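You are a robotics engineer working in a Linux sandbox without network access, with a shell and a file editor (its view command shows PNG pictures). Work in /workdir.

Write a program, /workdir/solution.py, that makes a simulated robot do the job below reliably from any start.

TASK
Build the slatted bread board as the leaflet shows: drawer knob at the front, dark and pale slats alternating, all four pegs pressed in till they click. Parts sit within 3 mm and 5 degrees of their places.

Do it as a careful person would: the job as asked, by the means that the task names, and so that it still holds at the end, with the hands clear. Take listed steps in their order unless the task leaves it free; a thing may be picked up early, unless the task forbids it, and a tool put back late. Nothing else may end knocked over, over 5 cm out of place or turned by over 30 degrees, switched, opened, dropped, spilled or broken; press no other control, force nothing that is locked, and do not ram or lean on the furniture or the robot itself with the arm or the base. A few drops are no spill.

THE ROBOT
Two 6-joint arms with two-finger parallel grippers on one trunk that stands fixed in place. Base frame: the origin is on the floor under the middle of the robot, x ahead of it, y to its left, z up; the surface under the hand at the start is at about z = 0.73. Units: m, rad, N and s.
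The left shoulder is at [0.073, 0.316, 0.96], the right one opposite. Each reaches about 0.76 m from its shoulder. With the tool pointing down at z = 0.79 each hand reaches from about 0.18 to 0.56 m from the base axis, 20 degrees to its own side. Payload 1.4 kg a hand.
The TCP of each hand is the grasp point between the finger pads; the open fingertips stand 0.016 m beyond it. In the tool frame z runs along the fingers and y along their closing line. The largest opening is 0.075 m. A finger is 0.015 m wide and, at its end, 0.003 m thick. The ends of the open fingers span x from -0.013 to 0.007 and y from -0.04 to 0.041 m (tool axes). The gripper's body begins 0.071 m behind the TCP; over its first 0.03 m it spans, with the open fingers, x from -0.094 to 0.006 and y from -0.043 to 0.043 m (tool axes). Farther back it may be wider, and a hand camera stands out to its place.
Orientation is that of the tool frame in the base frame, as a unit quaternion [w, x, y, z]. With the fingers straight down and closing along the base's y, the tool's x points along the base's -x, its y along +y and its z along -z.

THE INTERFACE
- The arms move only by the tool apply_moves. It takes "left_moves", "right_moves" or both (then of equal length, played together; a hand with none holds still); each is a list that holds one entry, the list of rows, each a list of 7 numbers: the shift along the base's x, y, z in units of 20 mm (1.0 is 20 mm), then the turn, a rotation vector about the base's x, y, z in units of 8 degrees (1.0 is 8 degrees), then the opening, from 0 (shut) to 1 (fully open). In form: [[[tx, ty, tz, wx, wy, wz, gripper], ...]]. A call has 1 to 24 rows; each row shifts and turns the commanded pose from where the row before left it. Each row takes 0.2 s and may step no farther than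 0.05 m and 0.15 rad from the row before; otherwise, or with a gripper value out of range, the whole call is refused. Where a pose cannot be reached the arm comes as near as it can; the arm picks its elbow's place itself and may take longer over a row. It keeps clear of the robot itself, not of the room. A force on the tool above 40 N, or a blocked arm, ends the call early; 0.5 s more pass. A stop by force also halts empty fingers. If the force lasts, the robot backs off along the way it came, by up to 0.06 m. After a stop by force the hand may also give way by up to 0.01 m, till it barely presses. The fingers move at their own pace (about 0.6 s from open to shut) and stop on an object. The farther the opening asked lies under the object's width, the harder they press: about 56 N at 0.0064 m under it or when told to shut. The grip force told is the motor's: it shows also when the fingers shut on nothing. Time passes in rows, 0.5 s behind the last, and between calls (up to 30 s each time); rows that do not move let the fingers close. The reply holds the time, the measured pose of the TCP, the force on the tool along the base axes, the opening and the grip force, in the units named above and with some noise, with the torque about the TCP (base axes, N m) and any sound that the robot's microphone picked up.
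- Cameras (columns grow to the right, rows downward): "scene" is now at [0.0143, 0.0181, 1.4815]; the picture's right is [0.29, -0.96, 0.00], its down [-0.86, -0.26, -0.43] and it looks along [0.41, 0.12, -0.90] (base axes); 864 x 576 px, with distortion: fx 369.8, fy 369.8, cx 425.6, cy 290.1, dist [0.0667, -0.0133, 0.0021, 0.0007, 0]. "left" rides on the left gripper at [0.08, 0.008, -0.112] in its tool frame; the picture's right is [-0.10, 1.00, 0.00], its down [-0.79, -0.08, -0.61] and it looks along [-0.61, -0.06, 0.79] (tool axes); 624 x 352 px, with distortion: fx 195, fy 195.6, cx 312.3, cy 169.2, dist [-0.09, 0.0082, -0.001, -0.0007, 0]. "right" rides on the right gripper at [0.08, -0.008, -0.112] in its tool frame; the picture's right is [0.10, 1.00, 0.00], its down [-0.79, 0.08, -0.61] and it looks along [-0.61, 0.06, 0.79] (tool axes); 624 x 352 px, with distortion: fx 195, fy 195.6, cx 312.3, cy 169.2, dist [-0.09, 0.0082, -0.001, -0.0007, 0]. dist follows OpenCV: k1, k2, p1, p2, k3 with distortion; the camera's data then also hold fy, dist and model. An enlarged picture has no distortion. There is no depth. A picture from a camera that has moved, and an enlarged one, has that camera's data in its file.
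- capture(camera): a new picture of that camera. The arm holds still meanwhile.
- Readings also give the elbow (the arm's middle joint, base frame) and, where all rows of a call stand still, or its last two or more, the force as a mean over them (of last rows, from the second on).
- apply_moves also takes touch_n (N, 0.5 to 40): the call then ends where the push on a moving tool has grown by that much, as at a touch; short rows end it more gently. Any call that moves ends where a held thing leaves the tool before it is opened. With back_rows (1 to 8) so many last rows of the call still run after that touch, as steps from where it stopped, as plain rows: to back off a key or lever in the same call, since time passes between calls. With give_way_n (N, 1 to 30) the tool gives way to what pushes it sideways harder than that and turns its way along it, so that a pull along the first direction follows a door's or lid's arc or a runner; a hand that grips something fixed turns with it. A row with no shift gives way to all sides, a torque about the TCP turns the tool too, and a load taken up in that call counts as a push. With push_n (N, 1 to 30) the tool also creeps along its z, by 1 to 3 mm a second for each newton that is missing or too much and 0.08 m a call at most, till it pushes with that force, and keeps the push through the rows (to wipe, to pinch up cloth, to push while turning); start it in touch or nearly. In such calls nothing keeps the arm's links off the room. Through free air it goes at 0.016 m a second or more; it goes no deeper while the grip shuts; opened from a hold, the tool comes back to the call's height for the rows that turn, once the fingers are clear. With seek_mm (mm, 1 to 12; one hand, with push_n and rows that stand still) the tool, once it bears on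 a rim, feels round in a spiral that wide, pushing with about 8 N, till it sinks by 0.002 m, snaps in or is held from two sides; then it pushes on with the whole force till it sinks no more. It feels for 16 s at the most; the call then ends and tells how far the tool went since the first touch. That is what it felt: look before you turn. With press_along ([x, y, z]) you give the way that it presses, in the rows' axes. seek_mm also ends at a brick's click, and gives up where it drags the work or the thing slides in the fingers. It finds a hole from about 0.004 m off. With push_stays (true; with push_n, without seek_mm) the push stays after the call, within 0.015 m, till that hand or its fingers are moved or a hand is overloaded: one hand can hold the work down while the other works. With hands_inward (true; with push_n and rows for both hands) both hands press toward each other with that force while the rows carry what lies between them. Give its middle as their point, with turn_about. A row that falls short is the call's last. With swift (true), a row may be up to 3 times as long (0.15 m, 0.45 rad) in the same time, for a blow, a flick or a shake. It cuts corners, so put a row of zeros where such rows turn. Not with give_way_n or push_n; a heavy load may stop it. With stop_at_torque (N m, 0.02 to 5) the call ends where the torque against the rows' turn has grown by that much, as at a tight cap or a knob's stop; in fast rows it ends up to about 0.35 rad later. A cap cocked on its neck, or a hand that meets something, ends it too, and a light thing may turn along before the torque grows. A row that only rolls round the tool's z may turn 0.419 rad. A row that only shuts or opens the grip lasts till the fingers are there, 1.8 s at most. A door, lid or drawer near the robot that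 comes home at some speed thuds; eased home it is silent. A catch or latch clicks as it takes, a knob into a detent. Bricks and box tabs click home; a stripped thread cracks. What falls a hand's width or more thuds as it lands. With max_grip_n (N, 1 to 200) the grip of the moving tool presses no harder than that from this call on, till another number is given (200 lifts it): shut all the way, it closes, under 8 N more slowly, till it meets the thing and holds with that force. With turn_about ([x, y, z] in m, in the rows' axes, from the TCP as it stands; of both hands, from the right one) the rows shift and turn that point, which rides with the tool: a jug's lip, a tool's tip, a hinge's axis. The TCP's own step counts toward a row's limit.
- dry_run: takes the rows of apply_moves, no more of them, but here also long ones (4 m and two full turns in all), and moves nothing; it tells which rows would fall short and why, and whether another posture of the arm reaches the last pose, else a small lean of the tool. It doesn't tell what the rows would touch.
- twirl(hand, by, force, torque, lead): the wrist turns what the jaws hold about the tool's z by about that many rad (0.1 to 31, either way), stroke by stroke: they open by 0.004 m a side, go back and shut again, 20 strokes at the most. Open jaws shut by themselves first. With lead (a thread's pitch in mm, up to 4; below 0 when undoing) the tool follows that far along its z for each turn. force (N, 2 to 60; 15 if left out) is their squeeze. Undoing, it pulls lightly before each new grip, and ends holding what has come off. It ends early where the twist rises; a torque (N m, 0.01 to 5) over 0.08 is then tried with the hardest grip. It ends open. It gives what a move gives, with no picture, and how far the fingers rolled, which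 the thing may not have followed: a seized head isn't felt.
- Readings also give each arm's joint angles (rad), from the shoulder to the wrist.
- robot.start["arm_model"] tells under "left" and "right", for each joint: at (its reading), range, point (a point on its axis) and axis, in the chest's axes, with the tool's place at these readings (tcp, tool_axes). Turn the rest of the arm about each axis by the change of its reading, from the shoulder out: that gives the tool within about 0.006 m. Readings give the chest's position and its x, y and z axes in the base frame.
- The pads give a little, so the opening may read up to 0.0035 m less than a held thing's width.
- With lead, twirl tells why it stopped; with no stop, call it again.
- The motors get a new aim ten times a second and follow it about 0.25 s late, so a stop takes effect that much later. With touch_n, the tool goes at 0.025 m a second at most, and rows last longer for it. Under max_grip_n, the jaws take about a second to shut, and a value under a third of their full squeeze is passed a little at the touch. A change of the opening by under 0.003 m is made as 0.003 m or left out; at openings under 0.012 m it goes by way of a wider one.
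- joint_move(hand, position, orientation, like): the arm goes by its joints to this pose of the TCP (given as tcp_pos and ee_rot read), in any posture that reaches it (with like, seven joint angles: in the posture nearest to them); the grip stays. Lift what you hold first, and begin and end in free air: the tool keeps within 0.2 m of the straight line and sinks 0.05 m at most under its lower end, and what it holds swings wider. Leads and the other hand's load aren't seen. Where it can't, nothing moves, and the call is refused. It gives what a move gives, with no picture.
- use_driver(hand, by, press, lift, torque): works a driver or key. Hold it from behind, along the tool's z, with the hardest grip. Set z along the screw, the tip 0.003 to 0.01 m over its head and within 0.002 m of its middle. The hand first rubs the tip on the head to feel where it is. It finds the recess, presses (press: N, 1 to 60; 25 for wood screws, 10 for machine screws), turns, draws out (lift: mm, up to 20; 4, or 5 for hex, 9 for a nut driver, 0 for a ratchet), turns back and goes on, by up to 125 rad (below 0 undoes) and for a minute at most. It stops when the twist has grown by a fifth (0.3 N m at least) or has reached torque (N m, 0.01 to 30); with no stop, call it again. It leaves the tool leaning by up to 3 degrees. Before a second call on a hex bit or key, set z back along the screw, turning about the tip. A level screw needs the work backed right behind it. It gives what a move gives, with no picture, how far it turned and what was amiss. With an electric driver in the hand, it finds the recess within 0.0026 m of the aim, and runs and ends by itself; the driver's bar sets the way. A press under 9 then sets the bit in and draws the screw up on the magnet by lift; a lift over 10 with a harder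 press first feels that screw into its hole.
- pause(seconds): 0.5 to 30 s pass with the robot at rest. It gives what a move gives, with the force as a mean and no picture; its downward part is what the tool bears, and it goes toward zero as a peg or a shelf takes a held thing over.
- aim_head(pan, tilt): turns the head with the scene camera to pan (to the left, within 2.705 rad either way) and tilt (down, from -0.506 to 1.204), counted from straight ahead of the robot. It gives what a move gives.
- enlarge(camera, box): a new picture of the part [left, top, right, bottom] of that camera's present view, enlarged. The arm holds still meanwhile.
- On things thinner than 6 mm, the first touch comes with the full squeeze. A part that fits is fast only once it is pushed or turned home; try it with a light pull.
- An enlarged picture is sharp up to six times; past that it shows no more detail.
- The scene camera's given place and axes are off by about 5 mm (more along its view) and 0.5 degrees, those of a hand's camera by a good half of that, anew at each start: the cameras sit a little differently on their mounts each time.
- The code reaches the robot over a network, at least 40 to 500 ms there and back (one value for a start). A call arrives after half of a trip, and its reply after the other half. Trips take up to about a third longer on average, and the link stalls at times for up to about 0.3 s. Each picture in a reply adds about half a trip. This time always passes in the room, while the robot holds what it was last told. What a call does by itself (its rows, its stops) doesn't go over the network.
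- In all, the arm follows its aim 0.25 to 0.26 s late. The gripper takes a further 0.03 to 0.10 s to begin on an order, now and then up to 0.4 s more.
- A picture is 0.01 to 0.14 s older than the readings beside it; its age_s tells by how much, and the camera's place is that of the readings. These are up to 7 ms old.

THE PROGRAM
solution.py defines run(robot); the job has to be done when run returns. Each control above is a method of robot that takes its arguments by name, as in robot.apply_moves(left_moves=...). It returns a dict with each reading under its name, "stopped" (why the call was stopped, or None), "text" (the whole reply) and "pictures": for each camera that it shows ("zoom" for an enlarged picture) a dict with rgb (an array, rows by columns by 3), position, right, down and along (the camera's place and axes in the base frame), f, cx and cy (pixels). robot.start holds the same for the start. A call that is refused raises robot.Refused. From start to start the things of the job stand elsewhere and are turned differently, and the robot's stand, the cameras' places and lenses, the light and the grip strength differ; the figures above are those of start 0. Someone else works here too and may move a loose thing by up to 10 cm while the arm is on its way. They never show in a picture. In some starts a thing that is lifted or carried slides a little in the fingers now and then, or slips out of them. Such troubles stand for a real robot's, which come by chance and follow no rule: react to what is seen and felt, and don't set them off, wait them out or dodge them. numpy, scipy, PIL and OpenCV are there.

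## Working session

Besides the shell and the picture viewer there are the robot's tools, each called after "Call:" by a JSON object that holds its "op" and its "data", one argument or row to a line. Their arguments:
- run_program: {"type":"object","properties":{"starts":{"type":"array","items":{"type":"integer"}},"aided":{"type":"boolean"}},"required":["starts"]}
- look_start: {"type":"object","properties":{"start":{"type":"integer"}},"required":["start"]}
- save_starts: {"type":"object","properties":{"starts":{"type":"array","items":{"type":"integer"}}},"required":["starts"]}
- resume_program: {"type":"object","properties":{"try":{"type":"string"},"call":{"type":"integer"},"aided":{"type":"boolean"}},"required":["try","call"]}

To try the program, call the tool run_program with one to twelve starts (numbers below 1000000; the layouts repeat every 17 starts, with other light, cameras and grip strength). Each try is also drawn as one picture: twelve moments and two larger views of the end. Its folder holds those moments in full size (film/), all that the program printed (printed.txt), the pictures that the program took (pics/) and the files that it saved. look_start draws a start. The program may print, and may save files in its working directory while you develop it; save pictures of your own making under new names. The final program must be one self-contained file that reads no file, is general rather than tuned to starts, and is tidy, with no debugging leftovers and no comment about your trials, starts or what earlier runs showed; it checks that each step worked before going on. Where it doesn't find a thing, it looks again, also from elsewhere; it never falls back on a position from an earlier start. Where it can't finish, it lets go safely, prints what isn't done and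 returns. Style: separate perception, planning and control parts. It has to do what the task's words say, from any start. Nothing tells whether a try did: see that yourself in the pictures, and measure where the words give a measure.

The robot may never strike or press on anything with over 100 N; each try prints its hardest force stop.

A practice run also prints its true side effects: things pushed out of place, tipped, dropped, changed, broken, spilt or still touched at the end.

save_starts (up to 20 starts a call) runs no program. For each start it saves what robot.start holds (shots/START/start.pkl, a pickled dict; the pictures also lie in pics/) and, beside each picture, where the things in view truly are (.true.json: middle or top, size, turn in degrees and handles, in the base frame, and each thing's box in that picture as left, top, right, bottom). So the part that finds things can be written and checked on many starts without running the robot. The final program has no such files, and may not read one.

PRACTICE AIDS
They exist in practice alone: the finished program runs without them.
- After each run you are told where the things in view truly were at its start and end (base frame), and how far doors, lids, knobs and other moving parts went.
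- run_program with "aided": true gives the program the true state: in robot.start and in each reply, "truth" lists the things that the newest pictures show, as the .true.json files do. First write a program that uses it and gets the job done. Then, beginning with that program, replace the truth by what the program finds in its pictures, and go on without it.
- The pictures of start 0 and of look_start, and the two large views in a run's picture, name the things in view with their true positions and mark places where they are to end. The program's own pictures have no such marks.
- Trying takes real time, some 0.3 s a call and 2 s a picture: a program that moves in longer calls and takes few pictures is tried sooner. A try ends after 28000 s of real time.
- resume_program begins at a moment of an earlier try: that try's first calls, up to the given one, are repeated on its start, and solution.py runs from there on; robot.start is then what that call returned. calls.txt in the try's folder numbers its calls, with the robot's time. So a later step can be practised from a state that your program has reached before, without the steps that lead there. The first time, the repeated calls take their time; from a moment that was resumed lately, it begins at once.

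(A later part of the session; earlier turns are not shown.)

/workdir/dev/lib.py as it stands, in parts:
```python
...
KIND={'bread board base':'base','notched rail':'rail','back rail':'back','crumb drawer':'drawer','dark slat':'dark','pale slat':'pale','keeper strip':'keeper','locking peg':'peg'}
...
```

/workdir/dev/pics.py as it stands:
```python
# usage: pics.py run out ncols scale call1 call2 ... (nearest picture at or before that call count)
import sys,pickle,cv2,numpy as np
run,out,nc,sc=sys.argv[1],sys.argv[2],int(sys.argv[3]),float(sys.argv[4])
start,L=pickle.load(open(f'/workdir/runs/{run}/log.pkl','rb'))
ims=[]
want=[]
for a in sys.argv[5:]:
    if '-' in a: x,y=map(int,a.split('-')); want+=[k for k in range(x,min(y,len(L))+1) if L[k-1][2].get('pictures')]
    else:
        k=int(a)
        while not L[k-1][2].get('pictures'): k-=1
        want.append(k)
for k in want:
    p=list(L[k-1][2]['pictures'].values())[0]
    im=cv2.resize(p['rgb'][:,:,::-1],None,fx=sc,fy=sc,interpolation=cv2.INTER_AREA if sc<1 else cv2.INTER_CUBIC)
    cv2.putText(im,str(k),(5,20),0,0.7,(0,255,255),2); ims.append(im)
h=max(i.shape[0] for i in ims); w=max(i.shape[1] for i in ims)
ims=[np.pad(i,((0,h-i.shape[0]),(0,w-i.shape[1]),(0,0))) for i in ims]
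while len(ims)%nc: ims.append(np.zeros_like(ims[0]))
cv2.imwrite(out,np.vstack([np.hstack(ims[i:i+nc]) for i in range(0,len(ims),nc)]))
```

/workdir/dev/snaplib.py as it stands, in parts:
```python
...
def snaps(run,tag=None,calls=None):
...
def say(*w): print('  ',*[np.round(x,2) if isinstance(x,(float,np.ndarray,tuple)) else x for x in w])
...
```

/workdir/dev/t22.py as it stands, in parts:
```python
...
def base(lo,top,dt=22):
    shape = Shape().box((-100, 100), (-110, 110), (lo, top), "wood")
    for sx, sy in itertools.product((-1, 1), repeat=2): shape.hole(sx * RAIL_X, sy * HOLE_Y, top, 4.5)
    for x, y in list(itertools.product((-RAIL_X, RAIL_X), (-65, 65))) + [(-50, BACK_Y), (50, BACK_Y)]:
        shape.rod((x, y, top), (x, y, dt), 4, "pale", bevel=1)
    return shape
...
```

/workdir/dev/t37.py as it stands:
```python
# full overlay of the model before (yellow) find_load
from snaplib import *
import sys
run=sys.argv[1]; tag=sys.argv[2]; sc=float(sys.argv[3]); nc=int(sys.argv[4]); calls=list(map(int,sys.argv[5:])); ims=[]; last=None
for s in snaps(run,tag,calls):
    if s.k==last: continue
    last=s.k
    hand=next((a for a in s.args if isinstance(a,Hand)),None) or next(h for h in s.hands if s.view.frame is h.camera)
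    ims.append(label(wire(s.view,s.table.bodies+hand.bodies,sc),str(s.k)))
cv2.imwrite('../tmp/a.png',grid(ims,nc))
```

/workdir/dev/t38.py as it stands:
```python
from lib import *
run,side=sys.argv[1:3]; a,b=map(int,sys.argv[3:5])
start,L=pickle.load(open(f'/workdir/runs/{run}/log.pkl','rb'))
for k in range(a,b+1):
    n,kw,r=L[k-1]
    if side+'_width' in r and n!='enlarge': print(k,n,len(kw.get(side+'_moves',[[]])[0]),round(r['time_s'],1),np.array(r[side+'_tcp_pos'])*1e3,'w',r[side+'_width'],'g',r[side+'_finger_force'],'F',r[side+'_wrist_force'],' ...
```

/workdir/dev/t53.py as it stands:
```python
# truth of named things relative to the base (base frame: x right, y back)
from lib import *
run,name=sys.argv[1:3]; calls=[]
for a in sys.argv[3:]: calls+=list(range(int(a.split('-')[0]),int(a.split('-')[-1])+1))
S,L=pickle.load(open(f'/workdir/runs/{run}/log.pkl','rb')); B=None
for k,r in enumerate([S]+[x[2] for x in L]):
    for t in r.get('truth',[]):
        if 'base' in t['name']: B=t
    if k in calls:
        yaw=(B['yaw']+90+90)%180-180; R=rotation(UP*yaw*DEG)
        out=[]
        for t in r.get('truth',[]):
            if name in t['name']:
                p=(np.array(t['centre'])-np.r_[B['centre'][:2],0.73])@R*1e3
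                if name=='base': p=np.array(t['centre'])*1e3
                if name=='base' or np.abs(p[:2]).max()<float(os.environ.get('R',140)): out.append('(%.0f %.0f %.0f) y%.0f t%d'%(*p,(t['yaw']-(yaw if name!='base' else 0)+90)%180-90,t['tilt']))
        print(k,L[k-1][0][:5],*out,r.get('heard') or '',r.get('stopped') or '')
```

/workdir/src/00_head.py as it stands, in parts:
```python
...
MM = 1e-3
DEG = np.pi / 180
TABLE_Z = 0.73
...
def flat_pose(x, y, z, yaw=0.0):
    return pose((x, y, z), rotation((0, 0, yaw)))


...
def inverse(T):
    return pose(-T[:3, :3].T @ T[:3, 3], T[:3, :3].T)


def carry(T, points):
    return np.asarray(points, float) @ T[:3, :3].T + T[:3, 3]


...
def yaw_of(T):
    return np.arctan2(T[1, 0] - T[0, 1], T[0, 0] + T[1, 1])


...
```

View /workdir/tmp/a.png

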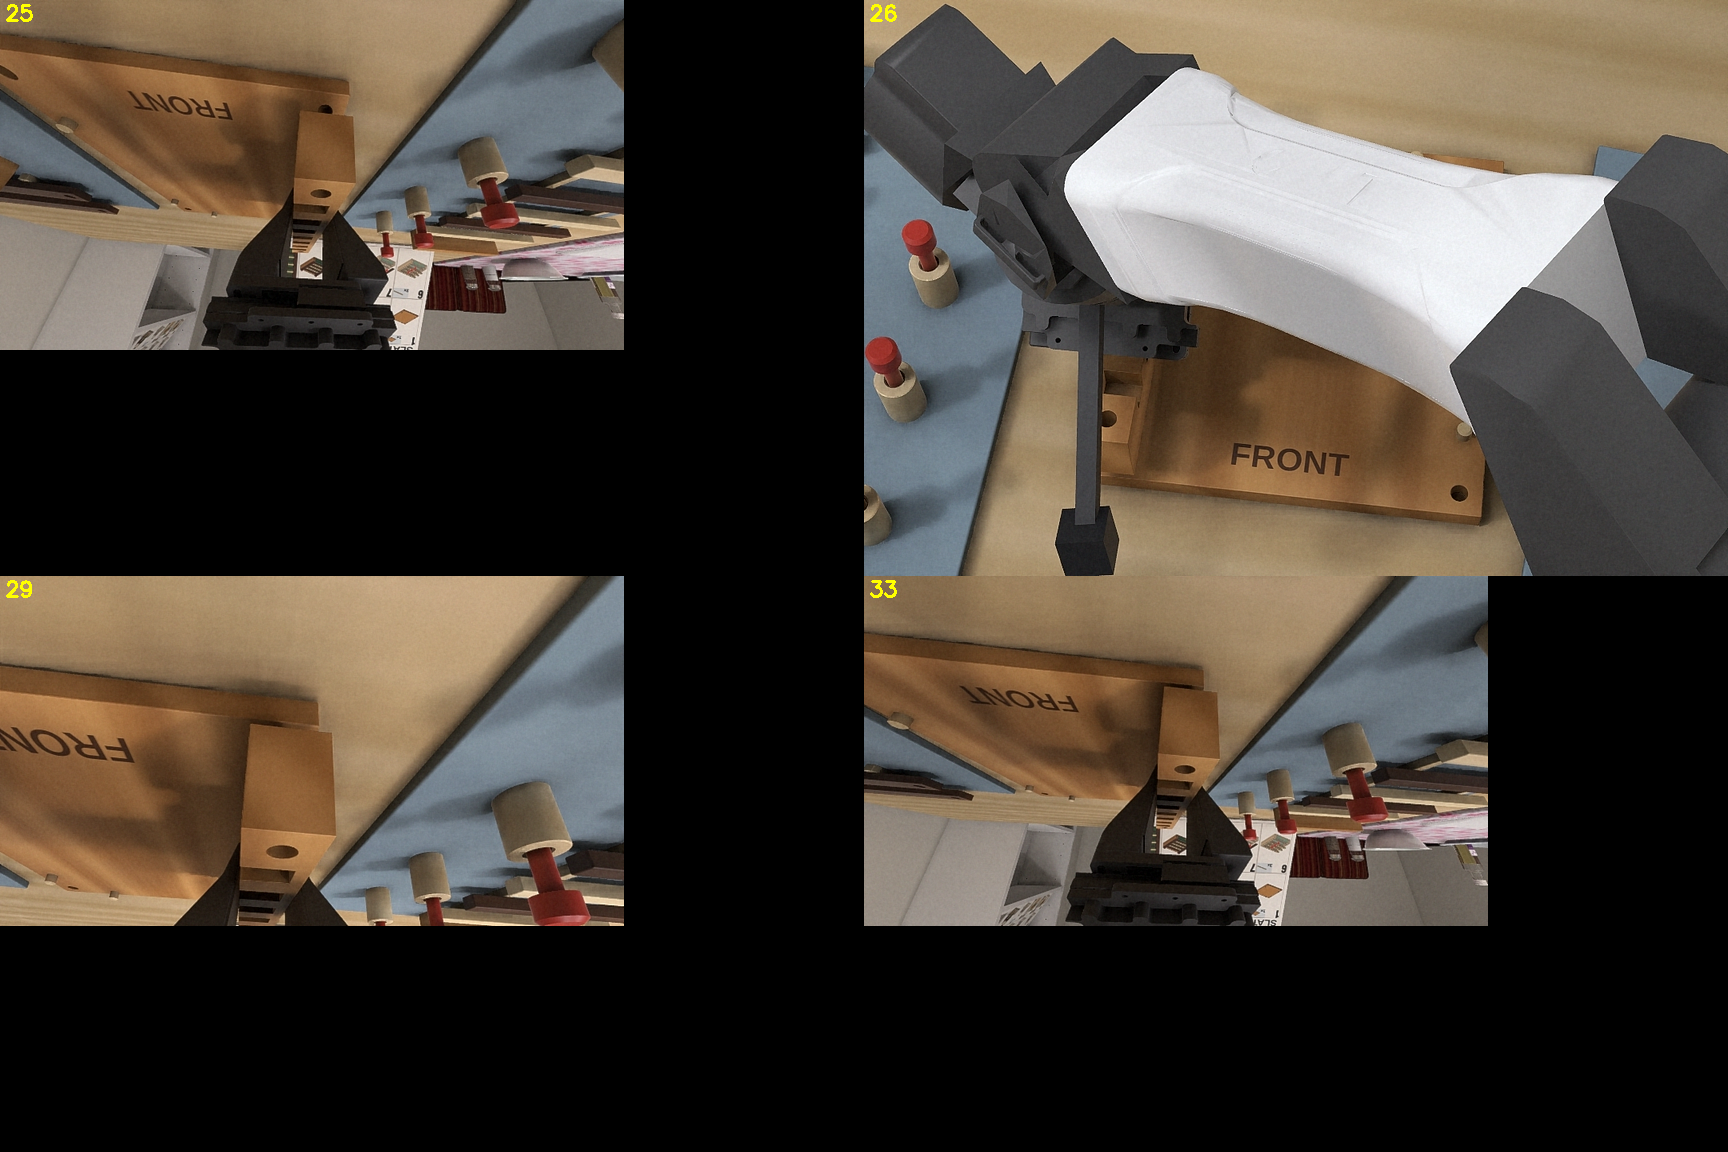

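```bash
cd /workdir/runs; for s in 17 18 19 21 22 23 30 31 33; do echo == $s; grep -E "SETBACK|MOVE|SLIDE|DRAG|STOP" 011_start$s/notes.txt | cut -c1-70 | sed -e 's/False w.*//; s/True w.*/R/; s/SETBACK/!/; s/MOVE //' | tr '\n' ';' ; echo; done; cat ../tmp/snap011.log
```

```text
== 17
9 7 right rail left 6.26 0 R;28 44 right rail left 0.00 0 ;49 73 left rail left 0.00 0 ;70 99 DRAG left 0.00 [ 20.6 -79.9  -0.   -0.   -0.   -1.6];79 112 ! the base doesn't slide;86 118 DRAG left 0.67 [ 17.4 -77.7  -0.1  -0.   -0.   -2.6];101 140 ! the base doesn't slide;108 146 DRAG left 0.00 [  3.  -19.4  -0.1  -0.    0.   -1.6];121 165 ! the base doesn't slide;128 172 right keeper right 1.10 0 ;157 209 left keeper left 7.07 8 ;216 271 ! the keeper didn't go in;217 272 ! there is no place for the keeper;218 274 ! there is no place for the keeper;218 274 ! there is no place for the keeper;218 274 ! there is no place for the keeper;
== 18
9 7 right rail right 2.50 0 ;36 46 left rail left 2.92 0 ;66 86 DRAG left 0.00 [ -2.6 -64.2  -0.   -0.   -0.   -4.6];76 100 ! the base doesn't slide;83 107 DRAG left 0.16 [ -3.5 -53.2  -0.1  -0.    0.   -3.9];95 126 ! the base doesn't slide;102 132 DRAG left 0.64 [ -3.3 -41.2  -0.1  -0.    0.   -3.3];114 150 ! the base doesn't slide;121 156 DRAG left 0.67 [ -2.1 -30.9  -0.1  -0.    0.   -2.9];138 181 right keeper right 0.00 0 ;159 207 left keeper right 4.80 0 ;183 237 back right peg left 0.50 0 ;211 271 back left peg left 0.00 0 ;241 304 front right peg left 0.00 0 ;269 335 front left peg left 9.22 0 R;283 358 front left peg left 2.44 0 ;340 428 ! the peg didn't go in;357 446 front left peg left 0.00 0 ;470 656 ! a peg didn't click;
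== 19
9 7 right rail right 6.26 0 R;29 43 right rail right 0.00 0 ;49 69 left rail left 1.77 0 ;79 107 DRAG left 0.38 [  3.1 -55.1  -0.   -0.   -0.    0.5];89 121 ! the base doesn't slide;96 128 DRAG left 0.00 [ -4.5 -30.9  -0.   -0.    0.   -2.7];109 146 ! the base doesn't slide;110 147 STOP stopped in row 1 (left hand): the force on the tool passe;116 152 DRAG left 0.16 [ -2.1 -20.3  -0.1  -0.    0.   -3.1];127 167 ! the base doesn't slide;134 174 DRAG right 0.18 [ -1.9 -19.3  -0.1  -0.    0.   -3.3];145 190 ! the base doesn't slide;146 191 STOP stopped in row 1 (right hand): the force on the tool pass;152 196 DRAG right 0.16 [  1.  -15.1  -0.1  -0.    0.   -0.4];168 219 right keeper right 0.00 0 ;187 241 left keeper right 1.74 0 ;210 268 back right peg left 1.02 0 ;244 304 back left peg left 0.04 0 ;272 338 front right peg left 11.09 0 R;285 360 front right peg left 2.49 0 ;316 397 front left peg left 10.83 0 R;330 425 front left peg right 1.75 0 ;344 450 ! the base isn't where it was;360 468 front left peg left 0.00 0 ;461 662 ! a peg didn't click;467 671 ! a peg isn't where it was;
== 21
9 7 left rail left 0.52 0 ;35 49 right rail left 0.70 0 ;58 80 DRAG left 0.87 [   2.9 -116.7   -0.    -0.     0.    -1.2];80 112 right keeper right 1.93 0 ;107 147 left keeper right 11.44 -8 R;121 170 left keeper left 0.00 0 ;145 204 back right peg left 0.12 0 ;174 239 back left peg left 0.00 0 ;201 271 front right peg left 0.00 0 ;229 306 front left peg left 0.18 0 ;301 418 ! a peg isn't where it was;375 555 ! a peg didn't click;
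== 22
9 7 right rail right 7.37 0 R;29 44 right rail right 1.36 0 ;52 74 left rail right 4.50 0 ;75 102 DRAG left 0.67 [ 21.1 -90.9  -0.   -0.   -0.    1.1];92 126 ! the base doesn't slide;99 133 DRAG left 0.23 [  6.1 -53.4  -0.1  -0.    0.   -1.1];111 151 ! the base doesn't slide;112 152 STOP stopped in row 1 (left hand): the force on the tool passe;118 157 DRAG left 0.00 [ -2.9 -30.6  -0.1  -0.    0.   -2.2];128 173 ! the base doesn't slide;135 179 DRAG left 0.16 [ -2.8 -22.   -0.1  -0.    0.   -1.9];148 198 ! the base doesn't slide;155 205 DRAG right 0.54 [ -2.7 -19.5  -0.2  -0.    0.   -2.2];172 230 right keeper right 0.75 0 ;174 235 ! the right camera doesn't show what it should;180 241 right keeper right 0.78 0 ;201 268 left keeper right 6.22 -14 ;203 272 ! a drawer has been moved;209 278 left keeper right 6.50 -14 ;213 285 ! the right camera doesn't show what it should;219 291 left keeper right 6.54 -14 ;239 320 back right peg left 1.10 0 ;292 376 back left peg left 0.08 0 ;334 425 front right peg left 0.19 0 ;399 491 front left peg left 11.94 0 R;413 518 front left peg left 4.75 0 ;450 570 ! something holds the right hand back;
== 23
9 8 left rail left 0.30 0 ;37 60 right rail right 6.65 0 R;58 99 right rail right 0.80 0 ;82 136 DRAG left 1.23 [  -6.2 -103.4   -0.1   -0.    -0.    -0.3];102 169 right keeper right 0.64 0 ;122 199 left keeper right 5.78 8 ;146 236 back right peg left 1.01 0 ;178 281 back left peg left 0.02 0 ;207 324 front right peg left 0.33 0 ;239 369 front left peg left 11.52 0 R;253 397 front left peg left 3.39 0 ;284 450 ! a part isn't in its place;358 629 ! a peg didn't click;
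== 30
9 8 right rail right 8.41 0 R;29 54 left rail right 11.52 0 R;45 84 right rail right 1.31 0 ;83 146 left rail right 2.82 0 ;108 184 DRAG left 1.98 [ -11.1 -146.3   -0.    -0.     0.    -6. ];139 234 right keeper right 3.76 -8 ;159 266 left keeper right 7.65 -20 ;182 301 back right peg right 1.06 0 ;211 346 back left peg left 0.25 0 ;241 394 front right peg left 0.55 0 ;290 471 ! the peg didn't go in;306 494 SLIDE right keeper [-2.8  0.9 -0.   0.  -0.  -2.1];320 520 front right peg left 0.54 0 ;354 572 front left peg left 0.76 0 ;383 616 ! the keeper isn't where it was;428 681 front left peg left 0.00 0 ;438 729 ! the keeper isn't where it was;453 751 front left peg left 0.00 0 ;
== 31
9 8 right rail right 7.39 0 R;30 52 right rail left 0.55 0 ;58 98 left rail left 0.41 0 ;80 130 DRAG left 0.22 [ -7.1 -62.2  -0.    0.   -0.    2.8];89 146 ! the base doesn't slide;96 153 DRAG left 0.64 [ -8.5 -57.2  -0.   -0.    0.    1. ];107 174 ! the base doesn't slide;114 181 DRAG left 0.67 [ -8.2 -51.4  -0.   -0.    0.   -0.5];132 214 right keeper right 0.00 0 ;152 244 left keeper right 4.97 0 ;175 280 back right peg left 0.52 0 ;202 321 back left peg left 0.00 0 ;230 361 front right peg left 0.00 0 ;243 381 ! the base isn't where it was;261 405 front right peg left 0.00 0 ;274 430 ! the base isn't where it was;291 453 front right peg left 0.00 0 ;322 501 front left peg left 0.00 0 ;424 698 ! a peg didn't click;
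== 33
9 7 right rail left 4.41 0 ;36 52 left rail left 0.00 0 ;60 80 DRAG left 0.00 [ 18.5 -55.6  -0.   -0.   -0.    1.4];69 93 ! the base doesn't slide;76 99 DRAG left 0.16 [ 14.5 -52.   -0.   -0.    0.   -0.1];87 115 ! the base doesn't slide;94 122 DRAG left 0.44 [  8.2 -45.1  -0.1  -0.    0.   -1.9];112 149 right keeper right 0.27 0 ;138 179 left keeper right 7.81 0 R;151 199 left keeper left 0.00 0 ;175 230 back right peg left 10.22 0 R;181 241 ! something holds the left hand back;187 246 back right peg left 10.32 0 R;193 258 ! something holds the left hand back;199 263 back right peg left 10.42 0 R;201 272 ! the left camera doesn't show what it should;207 275 back right peg left 10.15 0 R;209 290 ! the left camera doesn't show what it should;215 293 back right peg left 10.84 0 R;217 307 ! the left camera doesn't show what it should;
```

```bash
cd /workdir; cat src/20_fit.py
```

```text
# ---------------------------------------------------------------------------
# Perception: fitting edge models to pictures
# ---------------------------------------------------------------------------

class Frame:
    """A pose that rides on a parent frame, or on the room if it has none."""

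    def __init__(self, local, parent=None):
        self.local, self.parent = local.copy(), parent

    @property
    def T(self):
        return self.local if self.parent is None else self.parent.T @ self.local

    def put(self, T):
        self.local = T.copy() if self.parent is None else inverse(self.parent.T) @ T

    def ride_on(self, parent):
        T = self.T
        self.parent = parent
        self.put(T)

    def chain(self):
        return [self] + (self.parent.chain() if self.parent else [])


PROBE_GRID = np.array(list(itertools.product((0, 0.5, 1), np.linspace(0, 1, 7), (0, 1))))


class Body(Frame):
    """A thing with a shape. Only a trusted body serves to find other things' places."""

    def __init__(self, kind, local, parent=None, shape=None, trusted=True):
        super().__init__(local, parent)
        self.kind, self.trusted, self.misses = kind, trusted, 0
        self.shape = shape or SHAPES[kind]

    @property
    def corners(self):
        return carry(self.T, self.shape.corners)

    @property
    def probes(self):
        """A coarse grid of points through the body."""
        low, high = self.shape.bounds
        return carry(self.T, low + (high - low) * PROBE_GRID)

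    @property
    def centre(self):
        return carry(self.T, np.mean(self.shape.bounds, 0))


def camera_pose(picture):
    u, _, vt = np.linalg.svd(np.c_[picture["right"], picture["down"], picture["along"]])
    return pose(picture["position"], u @ vt)


class View:
    """An undistorted picture and the frame of the camera that took it."""

    def __init__(self, picture, frame):
        self.frame, self.rgb = frame, picture["rgb"]
        self.image = cv2.GaussianBlur(self.rgb.astype(np.float32), (0, 0), 0.7)
        self.f = float(picture["f"])
        self.middle = np.array([picture["cx"], picture["cy"]], float)
        self.size = np.array(self.rgb.shape[1::-1])

    def project(self, points):
        local = carry(inverse(self.frame.T), points)
        depth = local[..., 2]
        return local[..., :2] / np.maximum(depth, 1e-3)[..., None] * self.f + self.middle, depth

    def shows(self, points, margin=3):
        uv, depth = self.project(points)
        return (depth > 0.02) & ((uv > margin) & (uv < self.size - 1 - margin)).all(-1)

    def rays(self, uv):
        """Directions through pixels, scaled to unit depth."""
        return np.c_[(uv - self.middle) / self.f, np.ones(len(uv))] @ self.frame.T[:3, :3].T

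    def sample(self, uv):
        uv = uv.astype(np.float32)
        return cv2.remap(self.image, uv[..., 0], uv[..., 1], cv2.INTER_LINEAR,
                         borderMode=cv2.BORDER_REPLICATE)


def cast(origin, rays, bodies):
    """Depth, shaded colour and body number (-1: table) that each ray meets first."""
    depth = np.where(rays[:, 2] < -1e-3, (TABLE_Z - origin[2]) / np.minimum(rays[:, 2], -1e-3), 9.0)
    colour = np.tile(np.array(COLOURS["table"], float), (len(rays), 1))
    owner = np.full(len(rays), -1)
    for number, body in enumerate(bodies):
        T = body.T
        start, local = (origin - T[:3, 3]) @ T[:3, :3], rays @ T[:3, :3]
        reciprocal = 1 / np.where(np.abs(local) < 1e-9, 1e-9, local)

        def through(low, high, among):
            a, b = (low - start) * reciprocal[among], (high - start) * reciprocal[among]
            enter, leave = np.minimum(a, b).max(1), np.maximum(a, b).min(1)
            return among[(enter <= leave) & (leave > 0) & (enter < depth[among])]

        near = through(*body.shape.bounds, np.arange(len(rays)))
        for planes, albedo, low, high in body.shape.solids if len(near) else ():
            some = through(low, high, near)
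            if not len(some):
                continue
            slope = local[some] @ planes[:, :3].T
            slope[np.abs(slope) < 1e-9] = 1e-9
            t = -(planes[:, :3] @ start + planes[:, 3]) / slope
            entries = np.where(slope < 0, t, -np.inf)
            enter, leave = entries.max(1), np.where(slope > 0, t, np.inf).min(1)
            hit = (enter <= leave) & (enter > 0) & (enter < depth[some])
            rise = planes[entries.argmax(1)[hit], :3] @ T[2, :3]
            some = some[hit]
            depth[some], owner[some] = enter[hit], number
            colour[some] = albedo * (0.62 + 0.38 * rise)[:, None]
    return depth, colour, owner


def outline_points(view, body, gap):
    """Points about gap pixels apart on all edges of a body, with tangents, in its frame."""
    shape, to_camera = body.shape, inverse(view.frame.T) @ body.T
    eye = inverse(to_camera)[:3, 3]
    lines = list(shape.lines)
    for foot, top, radius in shape.tubes:
        axis = unit(top - foot)
        toward = (eye - foot) - axis * ((eye - foot) @ axis)
        sine = radius / max(np.linalg.norm(toward), 1e-6)
        for side in (-1, 1) if sine < 0.9 else ():
            out = unit(toward) * sine + side * np.sqrt(1 - sine ** 2) * np.cross(axis, unit(toward))
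            lines.append((foot + out * radius, top + out * radius))
    points, tangents = [], []
    if lines:
        ends = np.array(lines)
        seen = carry(to_camera, ends)
        scale = view.f / np.maximum(seen[..., 2].mean(1), 0.08)
        along = ends[:, 1] - ends[:, 0]
        counts = np.clip(np.linalg.norm(along, axis=1) * scale / gap, 1, 60).astype(int)
        line = np.repeat(np.arange(len(lines)), counts)
        part = (np.concatenate([np.arange(n) for n in counts]) + 0.5) / counts[line]
        points.append(ends[line, 0] + part[:, None] * along[line])
        tangents.append(unit(along)[line])
    for centre, across, radius in shape.rings:
        size = radius * view.f / max(carry(to_camera, centre)[2], 0.05)
        if size > 2.5:
            count = int(np.clip(9 * size / gap, 8, 28))
            a = np.arange(count) * 2 * np.pi / count
            points.append(centre + radius * np.c_[np.cos(a), np.sin(a)] @ across.T)
            tangents.append(np.c_[-np.sin(a), np.cos(a)] @ across.T)
    if not points:
        return np.zeros((0, 3)), np.zeros((0, 3))
    return np.vstack(points), np.vstack(tangents)


CONTRAST = np.array([[0.33, 0.34, 0.33], [1.1, 0.0, -1.1], [-0.8, 1.6, -0.8]])
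RECESS_SHADE = 0.3


class Edges:
    """The model edges that a view should show, and how strong an edge the
    picture has at each distance up to reach pixels from them."""

    def __init__(self, view, bodies, measured, reach, gap):
        self.view, self.reach, self.bodies = view, reach, bodies
        local, heading, world, ahead, owner = [], [], [], [], []
        for body in measured:
            points, tangents = outline_points(view, body, gap)
            local.append(points)
            heading.append(tangents)
            world.append(carry(body.T, points))
            ahead.append(carry(body.T, points + 1e-4 * tangents))
            owner.append(np.full(len(points), bodies.index(body)))
        local, heading, world, ahead, owner = map(np.concatenate, (local, heading, world, ahead, owner))
        uv, depth = view.project(world)
        along = view.project(ahead)[0] - uv
        steep = np.linalg.norm(along, axis=1) < 0.25e-4 * view.f / np.maximum(depth, 1e-3)
        keep = view.shows(world) & ~steep
        local, heading, owner, uv, depth = (x[keep] for x in (local, heading, owner, uv, depth))
        normal = unit(along[keep]) @ np.array([[0.0, 1.0], [-1.0, 0.0]])

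        sides = np.vstack([uv + k * normal for k in (-2.2, -0.5, 0.5, 2.2)])
        met, colour, met_owner = cast(view.frame.T[:3, 3], view.rays(sides), bodies)
        met, met_owner = met.reshape(4, -1), met_owner.reshape(4, -1)
        shade = np.log(colour + 12).reshape(4, -1, 3) @ CONTRAST.T
        built = np.array([b.kind != "mat" for b in bodies] + [False])[met_owner]
        shade[..., 0] -= RECESS_SHADE * (built & (met > depth + 5 * MM))
        step, wide_step = shade[2] - shade[1], shade[3] - shade[0]
        slack = 0.7 * MM + 3 * depth / view.f
        on_it = ((met_owner[1:3] == owner) & (np.abs(met[1:3] - depth) < 3 * slack)).any(0)
        hiding = np.array([b.kind == "robot" for b in bodies] + [False])[met_owner].any(0)
        keep = (on_it & (met[1:3].min(0) > depth - 3 * slack) & ~hiding
                & (np.linalg.norm(step, axis=1) > 0.1)
                & (np.linalg.norm(wide_step - step, axis=1) < 0.6 * np.linalg.norm(step, axis=1)))
        self.local, self.heading, self.owner = local[keep], heading[keep], owner[keep]
        self.uv, self.normal, self.depth = uv[keep], normal[keep], depth[keep]
        self.noise = np.hypot(0.5, 0.2 * MM * view.f / self.depth)
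        self.strength = self._profiles(step[keep])

    def _profiles(self, step):
        if not len(step):
            return np.zeros((0, 2 * self.reach + 1))
        distances = np.arange(-self.reach - 3, self.reach + 4)
        rgb = self.view.sample(self.uv[:, None] + distances[:, None] * self.normal[:, None])
        change = np.gradient(rgb, axis=1) / (gaussian_filter1d(rgb, 4, axis=1) + 12) @ CONTRAST.T
        wanted = unit(step * (0.7, 1, 1))
        agreeing = np.einsum("ntc,nc->nt", change, wanted)
        purity = agreeing / (np.linalg.norm(change, axis=2) + 1e-6)
        size = np.minimum(np.linalg.norm(step, axis=1), 0.8)[:, None]
        strength = np.maximum(agreeing, 0) * np.clip(purity / 0.6, 0, 1) / (0.2 * size)
        return strength[:, 3:-3]

    def peaks(self, count=4):
        """Distances and weights of the strongest edges across each model point."""
        s = self.strength
        before, here, after = s[:, :-2], s[:, 1:-1], s[:, 2:]
        height = np.where((here > before) & (here >= after) & (here > 0.15), here, 0)
        best = np.argsort(-height, axis=1)[:, :count]
        before, here, after, height = (np.take_along_axis(x, best, 1)
                                       for x in (before, here, after, height))
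        fine = 0.5 * (after - before) / np.maximum(2 * here - before - after, 1e-6)
        return best + 1 - self.reach + np.clip(fine, -0.5, 0.5), np.tanh(1.5 * height)

    def linearise(self, frames):
        """How far the points have moved across their edges, and the derivative by the frames."""
        poses = np.array([b.T for b in self.bodies])[self.owner]
        world = np.einsum("nij,nj->ni", poses[:, :3, :3], self.local) + poses[:, :3, 3]
        uv, depth = self.view.project(world)
        moved = ((uv - self.uv) * self.normal).sum(1)
        slope = np.c_[self.normal * self.view.f, -((uv - self.view.middle) * self.normal).sum(1)]
        slope = (slope / np.maximum(depth, 0.02)[:, None]) @ self.view.frame.T[:3, :3].T
        jacobian = np.zeros((len(world), 6 * len(frames)))
        for k, frame in enumerate(frames):
            sign = np.array([frame in b.chain() for b in self.bodies], float)[self.owner]
            sign -= frame in self.view.frame.chain()
            some = np.flatnonzero(sign)
            T, pull = frame.T, slope[some] * sign[some, None]
            jacobian[some, 6 * k:6 * k + 3] = pull @ T[:3, :3]
            jacobian[some, 6 * k + 3:6 * k + 6] = np.cross(world[some] - T[:3, 3], pull) @ T[:3, :3]
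        return moved, jacobian


class Fit:
    """Moves the free frames till the bodies' edges lie on those of the pictures.

    free maps each frame to the spread of its present pose, which is its prior.
    """

    def __init__(self, views, bodies, free, measured=None):
        self.views, self.bodies, self.frames = views, list(bodies), list(free)
        self.measured = list(measured or [b for b in bodies if b.trusted])
        self.priors = [f.local.copy() for f in self.frames]
        self.sigma = np.concatenate([free[f] for f in self.frames] or [[]])
        self.covariance = np.diag(self.sigma ** 2)
        self.edges = []

    def measure(self, reach, gap):
        """reach is the search distance in metres at the depth of the measured bodies."""
        self.edges = []
        for view in self.views:
            shown = [b for b in self.measured if view.shows(b.probes).any()]
            if shown:
                depth = max(np.median([view.project(b.centre)[1] for b in shown]), 0.1)
                pixels = int(np.clip(reach * view.f / depth, 5, 70))
                self.edges.append(Edges(view, self.bodies, shown, pixels, gap))

    def apply(self, change):
        for frame, six in zip(self.frames, change.reshape(-1, 6)):
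            frame.local = frame.local @ nudge(six)

    def strayed(self):
        return np.concatenate([offset(p, f.local) for p, f in zip(self.priors, self.frames)])

    def undo(self):
        for frame, prior in zip(self.frames, self.priors):
            frame.local = prior.copy()

    def search(self, reach, tries=1500):
        """Tries poses drawn from the priors, narrowing down on the best."""
        self.measure(reach, 16)
        random = np.random.default_rng(0)
        jacobians = [e.linearise(self.frames)[1].astype(np.float32) for e in self.edges]
        start = self.strayed()
        draws = random.normal(size=(tries, len(self.sigma))) * self.sigma - start
        draws[0] = 0
        for blur in (0.12, 0.07, 0.04, 0.02):
            score = -0.5 * (((draws + start) / self.sigma) ** 2).sum(1)
            for e, jacobian in zip(self.edges, jacobians):
                width = max(blur * e.reach, 1.0)
                soft = gaussian_filter1d(np.tanh(1.5 * e.strength), width, axis=1, mode="constant")
                soft = np.pad(np.tanh(soft * (0.6 + 0.8 * width)), ((0, 0), (1, 1)))
                at = np.rint(jacobian @ draws.T.astype(np.float32)).astype(int) + e.reach + 1
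                score += np.take_along_axis(soft, np.clip(at, 0, 2 * e.reach + 2), 1).sum(0)
            best = draws[np.argsort(-score)[:tries // 40]]
            parents = best[random.integers(len(best), size=(3, tries))]
            draws = (parents[0] + 0.5 * (parents[1] - parents[2])
                     + random.normal(size=draws.shape) * self.sigma * blur)
            draws[:len(best)] = best
        self.apply(best[0])
        return self

    def refine(self, *reaches):
        for reach in reaches:
            self.measure(reach, 7 if reach < 2 * MM else 12)
            peaks = [e.peaks() for e in self.edges]
            for narrowing in (0.6, 0.45, 0.3, 0.2, 0.12, 0.08):
                normal = np.diag(self.sigma ** -2.0)
                pull = -self.strayed() / self.sigma ** 2
                for e, (distance, weight) in zip(self.edges, peaks):
                    moved, jacobian = e.linearise(self.frames)
                    width = np.maximum(narrowing * e.reach, 1.6 * e.noise)[:, None]
                    miss = distance - moved[:, None]
                    like = weight * np.exp(-0.5 * (miss / width) ** 2)
                    total = like.sum(1)
                    miss = (like * miss).sum(1) / np.maximum(total, 1e-9)
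                    weighted = jacobian.T * (total / (total + 0.25) / (2.5 * e.noise) ** 2)
                    normal += weighted @ jacobian
                    pull += weighted @ miss
                self.covariance = np.linalg.inv(normal)
                self.apply(self.covariance @ pull)
        return self

    def support(self, chosen=lambda edges: edges.owner >= 0):
        """The share of the visible edge points that the pictures bear out, and their count."""
        good = count = 0
        for e in self.edges:
            distance, weight = e.peaks()
            miss = np.abs(distance - e.linearise([])[0][:, None])
            found = ((miss < 2.2 * e.noise[:, None]) & (weight > 0.3)).any(1)[chosen(e)]
            good, count = good + found.sum(), count + len(found)
        return good / max(count, 1), count

    def quality(self, part):
        """The support for one part; a bar's ends have to be right as well as its sides."""
        share, count = self.support()
        if part.kind not in ("base", "peg"):
            axis = 0 if part.kind == "drawer" else 1
            end = part.shape.bounds[1][axis] - 20 * MM
            ends, seen = self.support(
                lambda e: (np.abs(e.local[:, axis]) > end) & (np.abs(e.heading[:, axis]) < 0.7))
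            share = min(share, ends + 0.15) if seen > 2 else share
        return share if count >= 10 else 0.0
```

```bash
cd /workdir/dev; awk '$1>=157 && $1<=190' ../runs/011_start17/notes.txt | cut -c1-120; python3 t53.py 011_start17 keeper 162 165 167 169 172-177 186 199 214-218
```

```text
157 209 MOVE left keeper left 7.07 8 False w 24.00 p 35.00
160 218 seen keeper 1.00 [ 1. 59.] [-0.2  0.5 -0.   0.  -0.   0. ]
162 220 seen keeper 0.95 [ 1. 88.] [-0.5 -0.8 -0.   0.  -0.   0.1]
166 224 shut 23.10 [ 0.6 -1.2  0.2 -0.   0.2  0. ]
168 226 held 1.00 [49] [ 1.4 -0.4  2.5  2.3 -0.3 -0.1]
170 230 seen base 0.84 [  0.8 286. ] [-0.8  0.2  0.  -0.  -0.   0. ]
171 230 second [  0.6 437. ] [-2.1 -0.7  0.6]
171 230 held 0.69 [ 51 119] [-1.1  0.5  0.4 -0.1  0.2  0.7]
171 230 slid? 0.76 [ 52 117] [-3.   1.   2.3 -1.9  0.1  0.1]
173 233 seen base 0.76 [  0.8 274. ] [ 0.2 -0.6 -0.  -0.  -0.  -0.1]
174 233 second [  0.5 467. ] [-2.  -0.3 -0.5]
174 233 held 0.66 [ 82 117] [-0.6  0.2  0.8  0.  -0.1  0.1]
174 233 slid? 0.70 [ 80 115] [-1.7  0.1  1.6  0.5 -0.3 -0.1]
177 236 aimed [ 3.  -0.3  0.7  3.  -0.2  4. ]
178 238 felt [5.1 0.2 1.2 5.2 0.8 5.3]
179 238 gate 4.00 [5.1 0.1 2.8 5.2 0.4 4.6 5.3 0.5 4.8]
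182 241 seen base 0.84 [  0.8 270. ] [ 0.1  0.5  0.  -0.  -0.   0. ]
183 241 second [  0.5 499. ] [-1.7 -0.7 -0.3]
183 241 held 0.63 [ 52 125] [-0.3 -0.1  0.1  0.   0.  -0.1]
183 241 slid? 0.63 [ 52 123] [-1.1  0.1  1.  -0.3  0.  -0.4]
185 243 seen base 0.77 [  0.8 279. ] [ 0.4 -0.7  0.   0.  -0.  -0.1]
186 243 second [  0.5 461. ] [-1.8 -0.   0.1]
186 243 held 0.77 [ 83 115] [-0.5  0.1  0.4  0.  -0.  -0. ]
189 247 aimed [ 3.4 -0.1  1.2  3.6  0.1  3.5]
190 248 felt [2.9 0.4 0.6 3.  0.6 3.9]
162 enlar (89 1 52) y0 t0  
165 apply (89 1 52) y0 t0  
167 apply (89 1 52) y0 t0  
169 apply (89 1 52) y0 t0 (-84 -1 67) y-1 t1  
172 apply (89 1 52) y0 t0 (-88 -2 59) y-1 t1  
173 enlar (89 1 52) y0 t0 (-88 -2 59) y-1 t2  
174 enlar (89 1 52) y0 t0 (-88 -2 58) y-1 t2  
175 apply (89 1 52) y0 t0 (-88 0 57) y-1 t2  
176 apply (89 1 52) y0 t0 (-87 2 58) y-1 t2  
177 apply (89 1 52) y0 t0 (-88 2 58) y-1 t2  
186 enlar (89 1 52) y0 t0 (-88 0 57) y-1 t1  
199 apply (89 1 52) y0 t0 (-87 5 58) y-1 t1  
214 apply (89 1 53) y0 t0 (-87 4 57) y-1 t2  
215 enlar (89 1 53) y0 t0 (-87 4 57) y-1 t2  
216 apply (89 2 52) y0 t0 (-88 -8 57) y-1 t3  
217 apply (89 2 52) y0 t0 (-86 -9 91) y-1 t3  
218 apply (89 2 52) y0 t0 (-86 -8 126) y-1 t3  
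```

```bash
cd /workdir/dev; python3 t38.py 011_start17 left 169 179; python3 t38.py 011_start17 left 214 218; python3 - <<'E'
import pickle
S,L=pickle.load(open('/workdir/runs/011_start17/log.pkl','rb'))
for k in (172,175,178,216): print(k,[l for l in L[k-1][2]['text'].split('truth')[0].split('\n') if 'reach' in l or 'joint ang' in l and 'left' in l or 'short' in l])
print(S['arm_model']['left']['range'])
E
python3 pics.py 011_start17 ../tmp/a.png 2 0.8 173 174; cat ../tmp/snap011.log
```

```text
169 apply_moves 16 230.2 [342.8 255.9 812.8] w 0.0231 g 56.5 F [0.9, -1.2, 0.8] T [-0.01, 0.07, 0.0]  
172 apply_moves 3 232.7 [342.9 260.  804.3] w 0.0231 g 56.2 F [-2.4, 0.6, 0.8] T [-0.08, 0.04, 0.0]  
175 apply_moves 1 234.7 [344.8 259.4 802.3] w 0.0231 g 55.9 F [-4.8, 0.7, 6.5] T [0.06, 0.06, 0.0]  
176 apply_moves 1 235.6 [346.3 259.6 802.3] w 0.0231 g 56.1 F [-0.6, 0.0, 3.8] T [0.05, 0.09, 0.06]  
177 apply_moves 1 236.4 [346.6 259.5 802.2] w 0.0231 g 56.0 F [-0.3, 0.5, 5.1] T [0.08, 0.12, 0.02]  
178 apply_moves 2 237.5 [348.7 260.2 801.4] w 0.0231 g 55.8 F [-7.0, -0.2, 14.1] T [0.17, 0.12, 0.04]  
214 apply_moves 2 269.0 [346.5 258.5 797.6] w 0.0231 g 56.2 F [-11.3, 2.3, 26.7] T [0.35, 0.18, 0.08]  
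216 apply_moves 3 270.8 [337.6 258.3 804.6] w 0.0231 g 56.4 F [-0.1, -0.4, -1.9] T [0.04, -0.04, 0.0]  
217 apply_moves 4 272.3 [336.  258.7 838.8] w 0.0231 g 55.9 F [1.0, -0.7, -0.9] T [0.01, -0.03, -0.01]  
218 apply_moves 4 274.1 [336.5 257.8 873.9] w 0.0231 g 56.4 F [-0.4, 0.4, -1.7] T [0.0, -0.04, -0.02]  
172 ['left_joint angles: [0.141, 0.014, 0.0, 2.728, -0.255, 1.607, 0.131]']
175 ['left_joint angles: [0.143, 0.03, 0.0, 2.73, -0.276, 1.606, 0.12]']
178 ['left_joint angles: [0.136, 0.044, 0.0, 2.731, -0.309, 1.604, 0.126]']
216 ['left_joint angles: [0.148, 0.005, 0.0, 2.709, -0.188, 1.606, 0.131]']
[[-2.58309, 3.01942], [-1.53589, 2.05949], [0.0, 0.0], [0.03491, 3.05433], [-1.53589, 1.53589], [0.03491, 3.10669], [-2.05949, 2.05949]]
Stopped, because no way was found to fit the right rail. Not done: right rail, left rail, right keeper, left keeper, back right peg, back left peg, front right peg, front left peg, pressing the back right peg, pressing the back left peg, pressing the front right peg, pressing the front left peg.
011_start27 26 35 35
```

View /workdir/tmp/a.png

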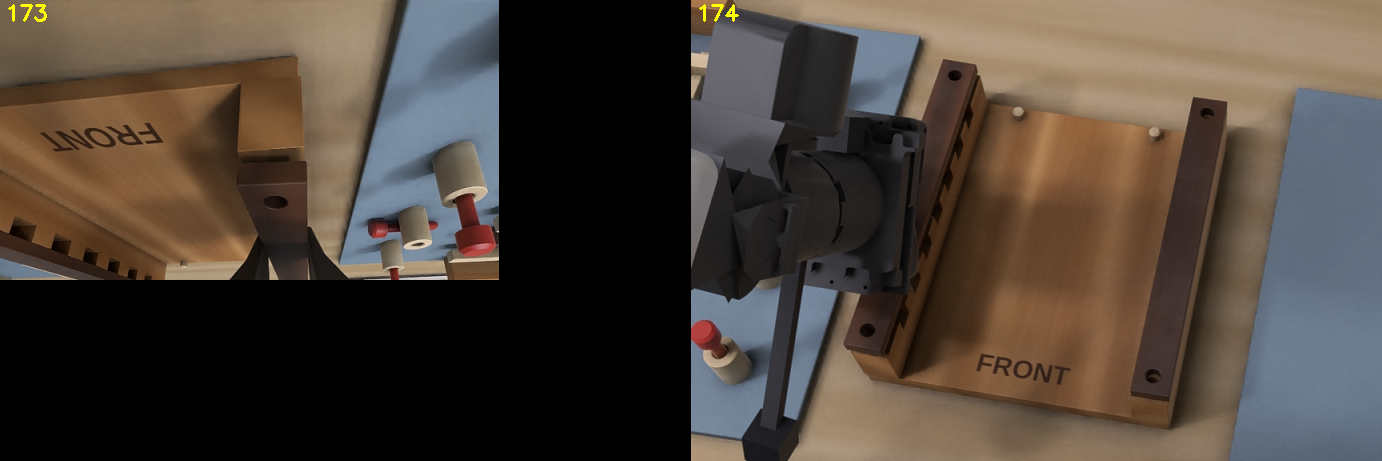

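```bash
cd /workdir/dev; sleep 420; cut -c1-60 ../tmp/snap011.log; ls ../runs/011_start21
```

```text
Stopped, because no way was found to fit the right rail. Not
011_start27 26 35 35
Stopped, because no way was found to fit the right rail. Not
011_start25 96 143 143
Stopped, because no clear way for the left hand. Not done: l
011_start29 166 200 200
Stopped, because the left camera doesn't show what it should
011_start33 148 219 219
Stopped, because there is no place for the keeper. Not done:
011_start17 144 223 223
011_start22 344 521 521
011_start30 351 454 454
011_start21 271 406 406
011_start19 328 467 467
calls.txt
film
film.png
log.pkl
notes.txt
pics
printed.txt
solution.py
```

```bash
cd /workdir; cat src/25_find.py | sed -n 1,60p; grep -n "^def \|^class \|    def " src/25_find.py
```

```text
# ---------------------------------------------------------------------------
# Perception: finding the parts in the scene camera's pictures
# ---------------------------------------------------------------------------

def hues(rgb):
    """Log brightness, red against blue, and green against both."""
    log = np.log(np.asarray(rgb, np.float32) + 8)
    r, g, b = log[..., 0], log[..., 1], log[..., 2]
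    return np.stack([(r + g + b) / 3, r - b, g - (r + b) / 2], -1)


def ramp(x, low, high):
    return np.clip((x - low) / (high - low), 0, 1)


def likeness(colour, hue):
    """How like a material each pixel is; hue is taken relative to the mats' hue."""
    light, red, green = np.moveaxis(hue, -1, 0)
    plain = ramp(np.abs(green - 0.03), 0.17, 0.09)
    return {
        "mat": lambda: ramp(red, 0.25, 0.12) * ramp(light, -0.9, -0.55) * plain,
        "wood": lambda: ramp(red, 0.7, 0.88) * ramp(light, -0.9, -0.3) * plain,
        "pale": lambda: ramp(np.abs(red - 0.42), 0.22, 0.1) * ramp(light, 0.05, 0.45) * plain,
        "dark": lambda: (ramp(red, 0.28, 0.42) * ramp(light, -0.05, -0.25)
                         * ramp(np.abs(green + 0.1), 0.15, 0.07)),
        "green": lambda: ramp(green, 0.12, 0.2),
        "red": lambda: ramp(green, -0.2, -0.3) * ramp(red, 0.7, 0.95),
    }[colour]()


class PlanView:
    """Pictures of one camera, laid flat onto level planes over the table."""

    CELL = 2 * MM

    def __init__(self, views, low, high):
        self.views, self.low = views, np.array(low, float)
        self.eye = views[0].frame.T[:3, 3]
        xs, ys = (np.arange(a, b, self.CELL) for a, b in zip(low, high))
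        self.xy = np.stack(np.meshgrid(xs, ys, indexing="ij"), -1)
        hue = self.hue(TABLE_Z)
        lit = hue[hue[..., 0] > 4.3]
        self.mat_hue = np.median(lit[lit[:, 1] < np.percentile(lit[:, 1], 3) + 0.1], axis=0)

    def hue(self, z):
        points = np.dstack([self.xy, np.full(self.xy.shape[:2], z)])
        rgb = np.zeros(points.shape, np.float32)
        for view in self.views:
            rgb = np.where(view.shows(points, 0)[..., None], view.sample(view.project(points)[0]), rgb)
        return hues(rgb)

    def map(self, colour, z, known):
        """Likeness to a colour on the plane at z, without what the known bodies explain."""
        mask = np.zeros(self.xy.shape[:2], np.uint8)
        for body in known:
            for corners in body.shape.pieces:
                rays = carry(body.T, corners) - self.eye
                flat = self.eye[:2] + rays[:, :2] * (z - self.eye[2]) / np.minimum(rays[:, 2:], -0.05)
                cells = np.rint((flat - self.low) / self.CELL).astype(np.int32)[:, ::-1]
                cv2.fillConvexPoly(mask, cv2.convexHull(cells.copy()), 1)
5:def hues(rgb):
12:def ramp(x, low, high):
16:def likeness(colour, hue):
31:class PlanView:
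36:    def __init__(self, views, low, high):
45:    def hue(self, z):
52:    def map(self, colour, z, known):
64:    def matches(self, picture, inside, size, yaws, count):
89:def rectangle(half_x, half_y, middle_y=0):
93:def disc(radius):
97:def peg_figure(x, y, margin):
102:def lying_peg(x, y, z, yaw):
128:def on_rack(body):
132:def leeway(body, shift, angle):
142:def footprint_has(body, xy, margin=0.0):
148:def ground_z(bodies, xy):
155:def heights(bodies, xy):
162:def resting(bodies, kind, x, y, yaw, roll=0.0):
177:class Finder:
180:    def __init__(self, plan, bodies, racks=(), decoys=()):
183:    def find(self, kind, count, least=0.55):
201:    def find_near(self, lost, least=0.6):
218:    def try_poses(self, kind, poses, least):
233:    def on_base(self, xy):
236:    def guesses(self, kind, plane, x, y, yaw):
259:    def fit(self, body, freedom):
262:    def settle(self, body):
268:    def try_tilted(self, body, share):
277:    def clashes(self, body, more=()):
290:    def lacks(self, kind):
294:    def restore(self, body):
298:    def find_kit(self):
310:    def has_peg(self, holder):
```

```bash
cd /workdir/dev; cat >> snaplib.py <<'E'
R11=['011_start%d'%s for s in (17,18,19,21,22,23,25,29,30,31,33)]
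NAME={v:k for k,v in KIND.items()}
@functools.lru_cache(2)
def truths(run):
    f=f'/workdir/snaps/{run}.truth'
    if not os.path.exists(f):
        S,L=pickle.load(open(f'/workdir/runs/{run}/log.pkl','rb'))
        pickle.dump([r.get('truth',[]) for r in [S]+[x[2] for x in L]],open(f,'wb'))
    return pickle.load(open(f,'rb'))
def true_base(run,k):
    T=truths(run)
    for j in sorted(range(len(T)),key=lambda j:(j>k)*1000+abs(j-k)):
        for t in T[j]:
            if 'base' in t['name']: return t
def true_centre(s,part):
    """true centre of the like thing nearest to part, in the model's room frame (anchored on the base)"""
    B=true_base(s.run,s.k); b=s.table.base.T
    yaw=yaw_of(b); dy=(B['yaw']*DEG-yaw+np.pi/2)%np.pi-np.pi/2
    dy=0 if abs(dy)<1.2*DEG else dy
    M=flat_pose(*b[:2,3],TABLE_Z,-dy)@inverse(flat_pose(*B['centre'][:2],TABLE_Z,0))
    c=[(carry(M,t['centre']),t) for t in truths(s.run)[s.k] if t['name']==NAME[part.kind]]
    return min(c,key=lambda x:np.linalg.norm(x[0]-part.centre),default=(None,None))
def error(s,part):
    c,t=true_centre(s,part)
    if c is None: return None
    R=part.T[:3,:3] if part.kind!='peg' else np.eye(3)
    return np.r_[(part.centre-c)@R/MM,np.degrees(np.arccos(np.clip(part.T[2,2],-1,1)))-t['tilt']]
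E
cat > t54.py <<'E'
from snaplib import *
for s in snaps('011_start25','find_part find_load grip',range(0,32)):
    part=s.args[0].part if s.tag=='grip' else s.args[2] if s.tag=='find_part' else s.args[0].load
    if part.kind!='base': say(s.k,s.tag,error(s,part),part.T[2,:3]/DEG,true_centre(s,part)[1]['tilt'])
E
python3 t54.py; python3 t37.py 011_start25 "find_part find_load" 1.2 2 17 19 23 26
```

```text
   9 grip [ 0.85  1.11 -4.97 -2.  ] [-0.  -0.  57.3] 2
   17 find_part [ 0.85  1.11 -4.97 -2.  ] [-0.  -0.  57.3] 2
   19 find_part [-2.15  9.62 -4.97 -2.  ] [-0.  -0.  57.3] 2
   23 find_load [-1.4  10.78 -3.67 -2.1 ] [-0.68 -0.68 57.29] 3
   26 find_load [-0.75  9.23 -1.27 -1.46] [ 0.96 -0.72 57.29] 2
   30 find_load [-0.56  9.76 -1.16 -2.  ] [ 0.2   0.09 57.31] 2
```

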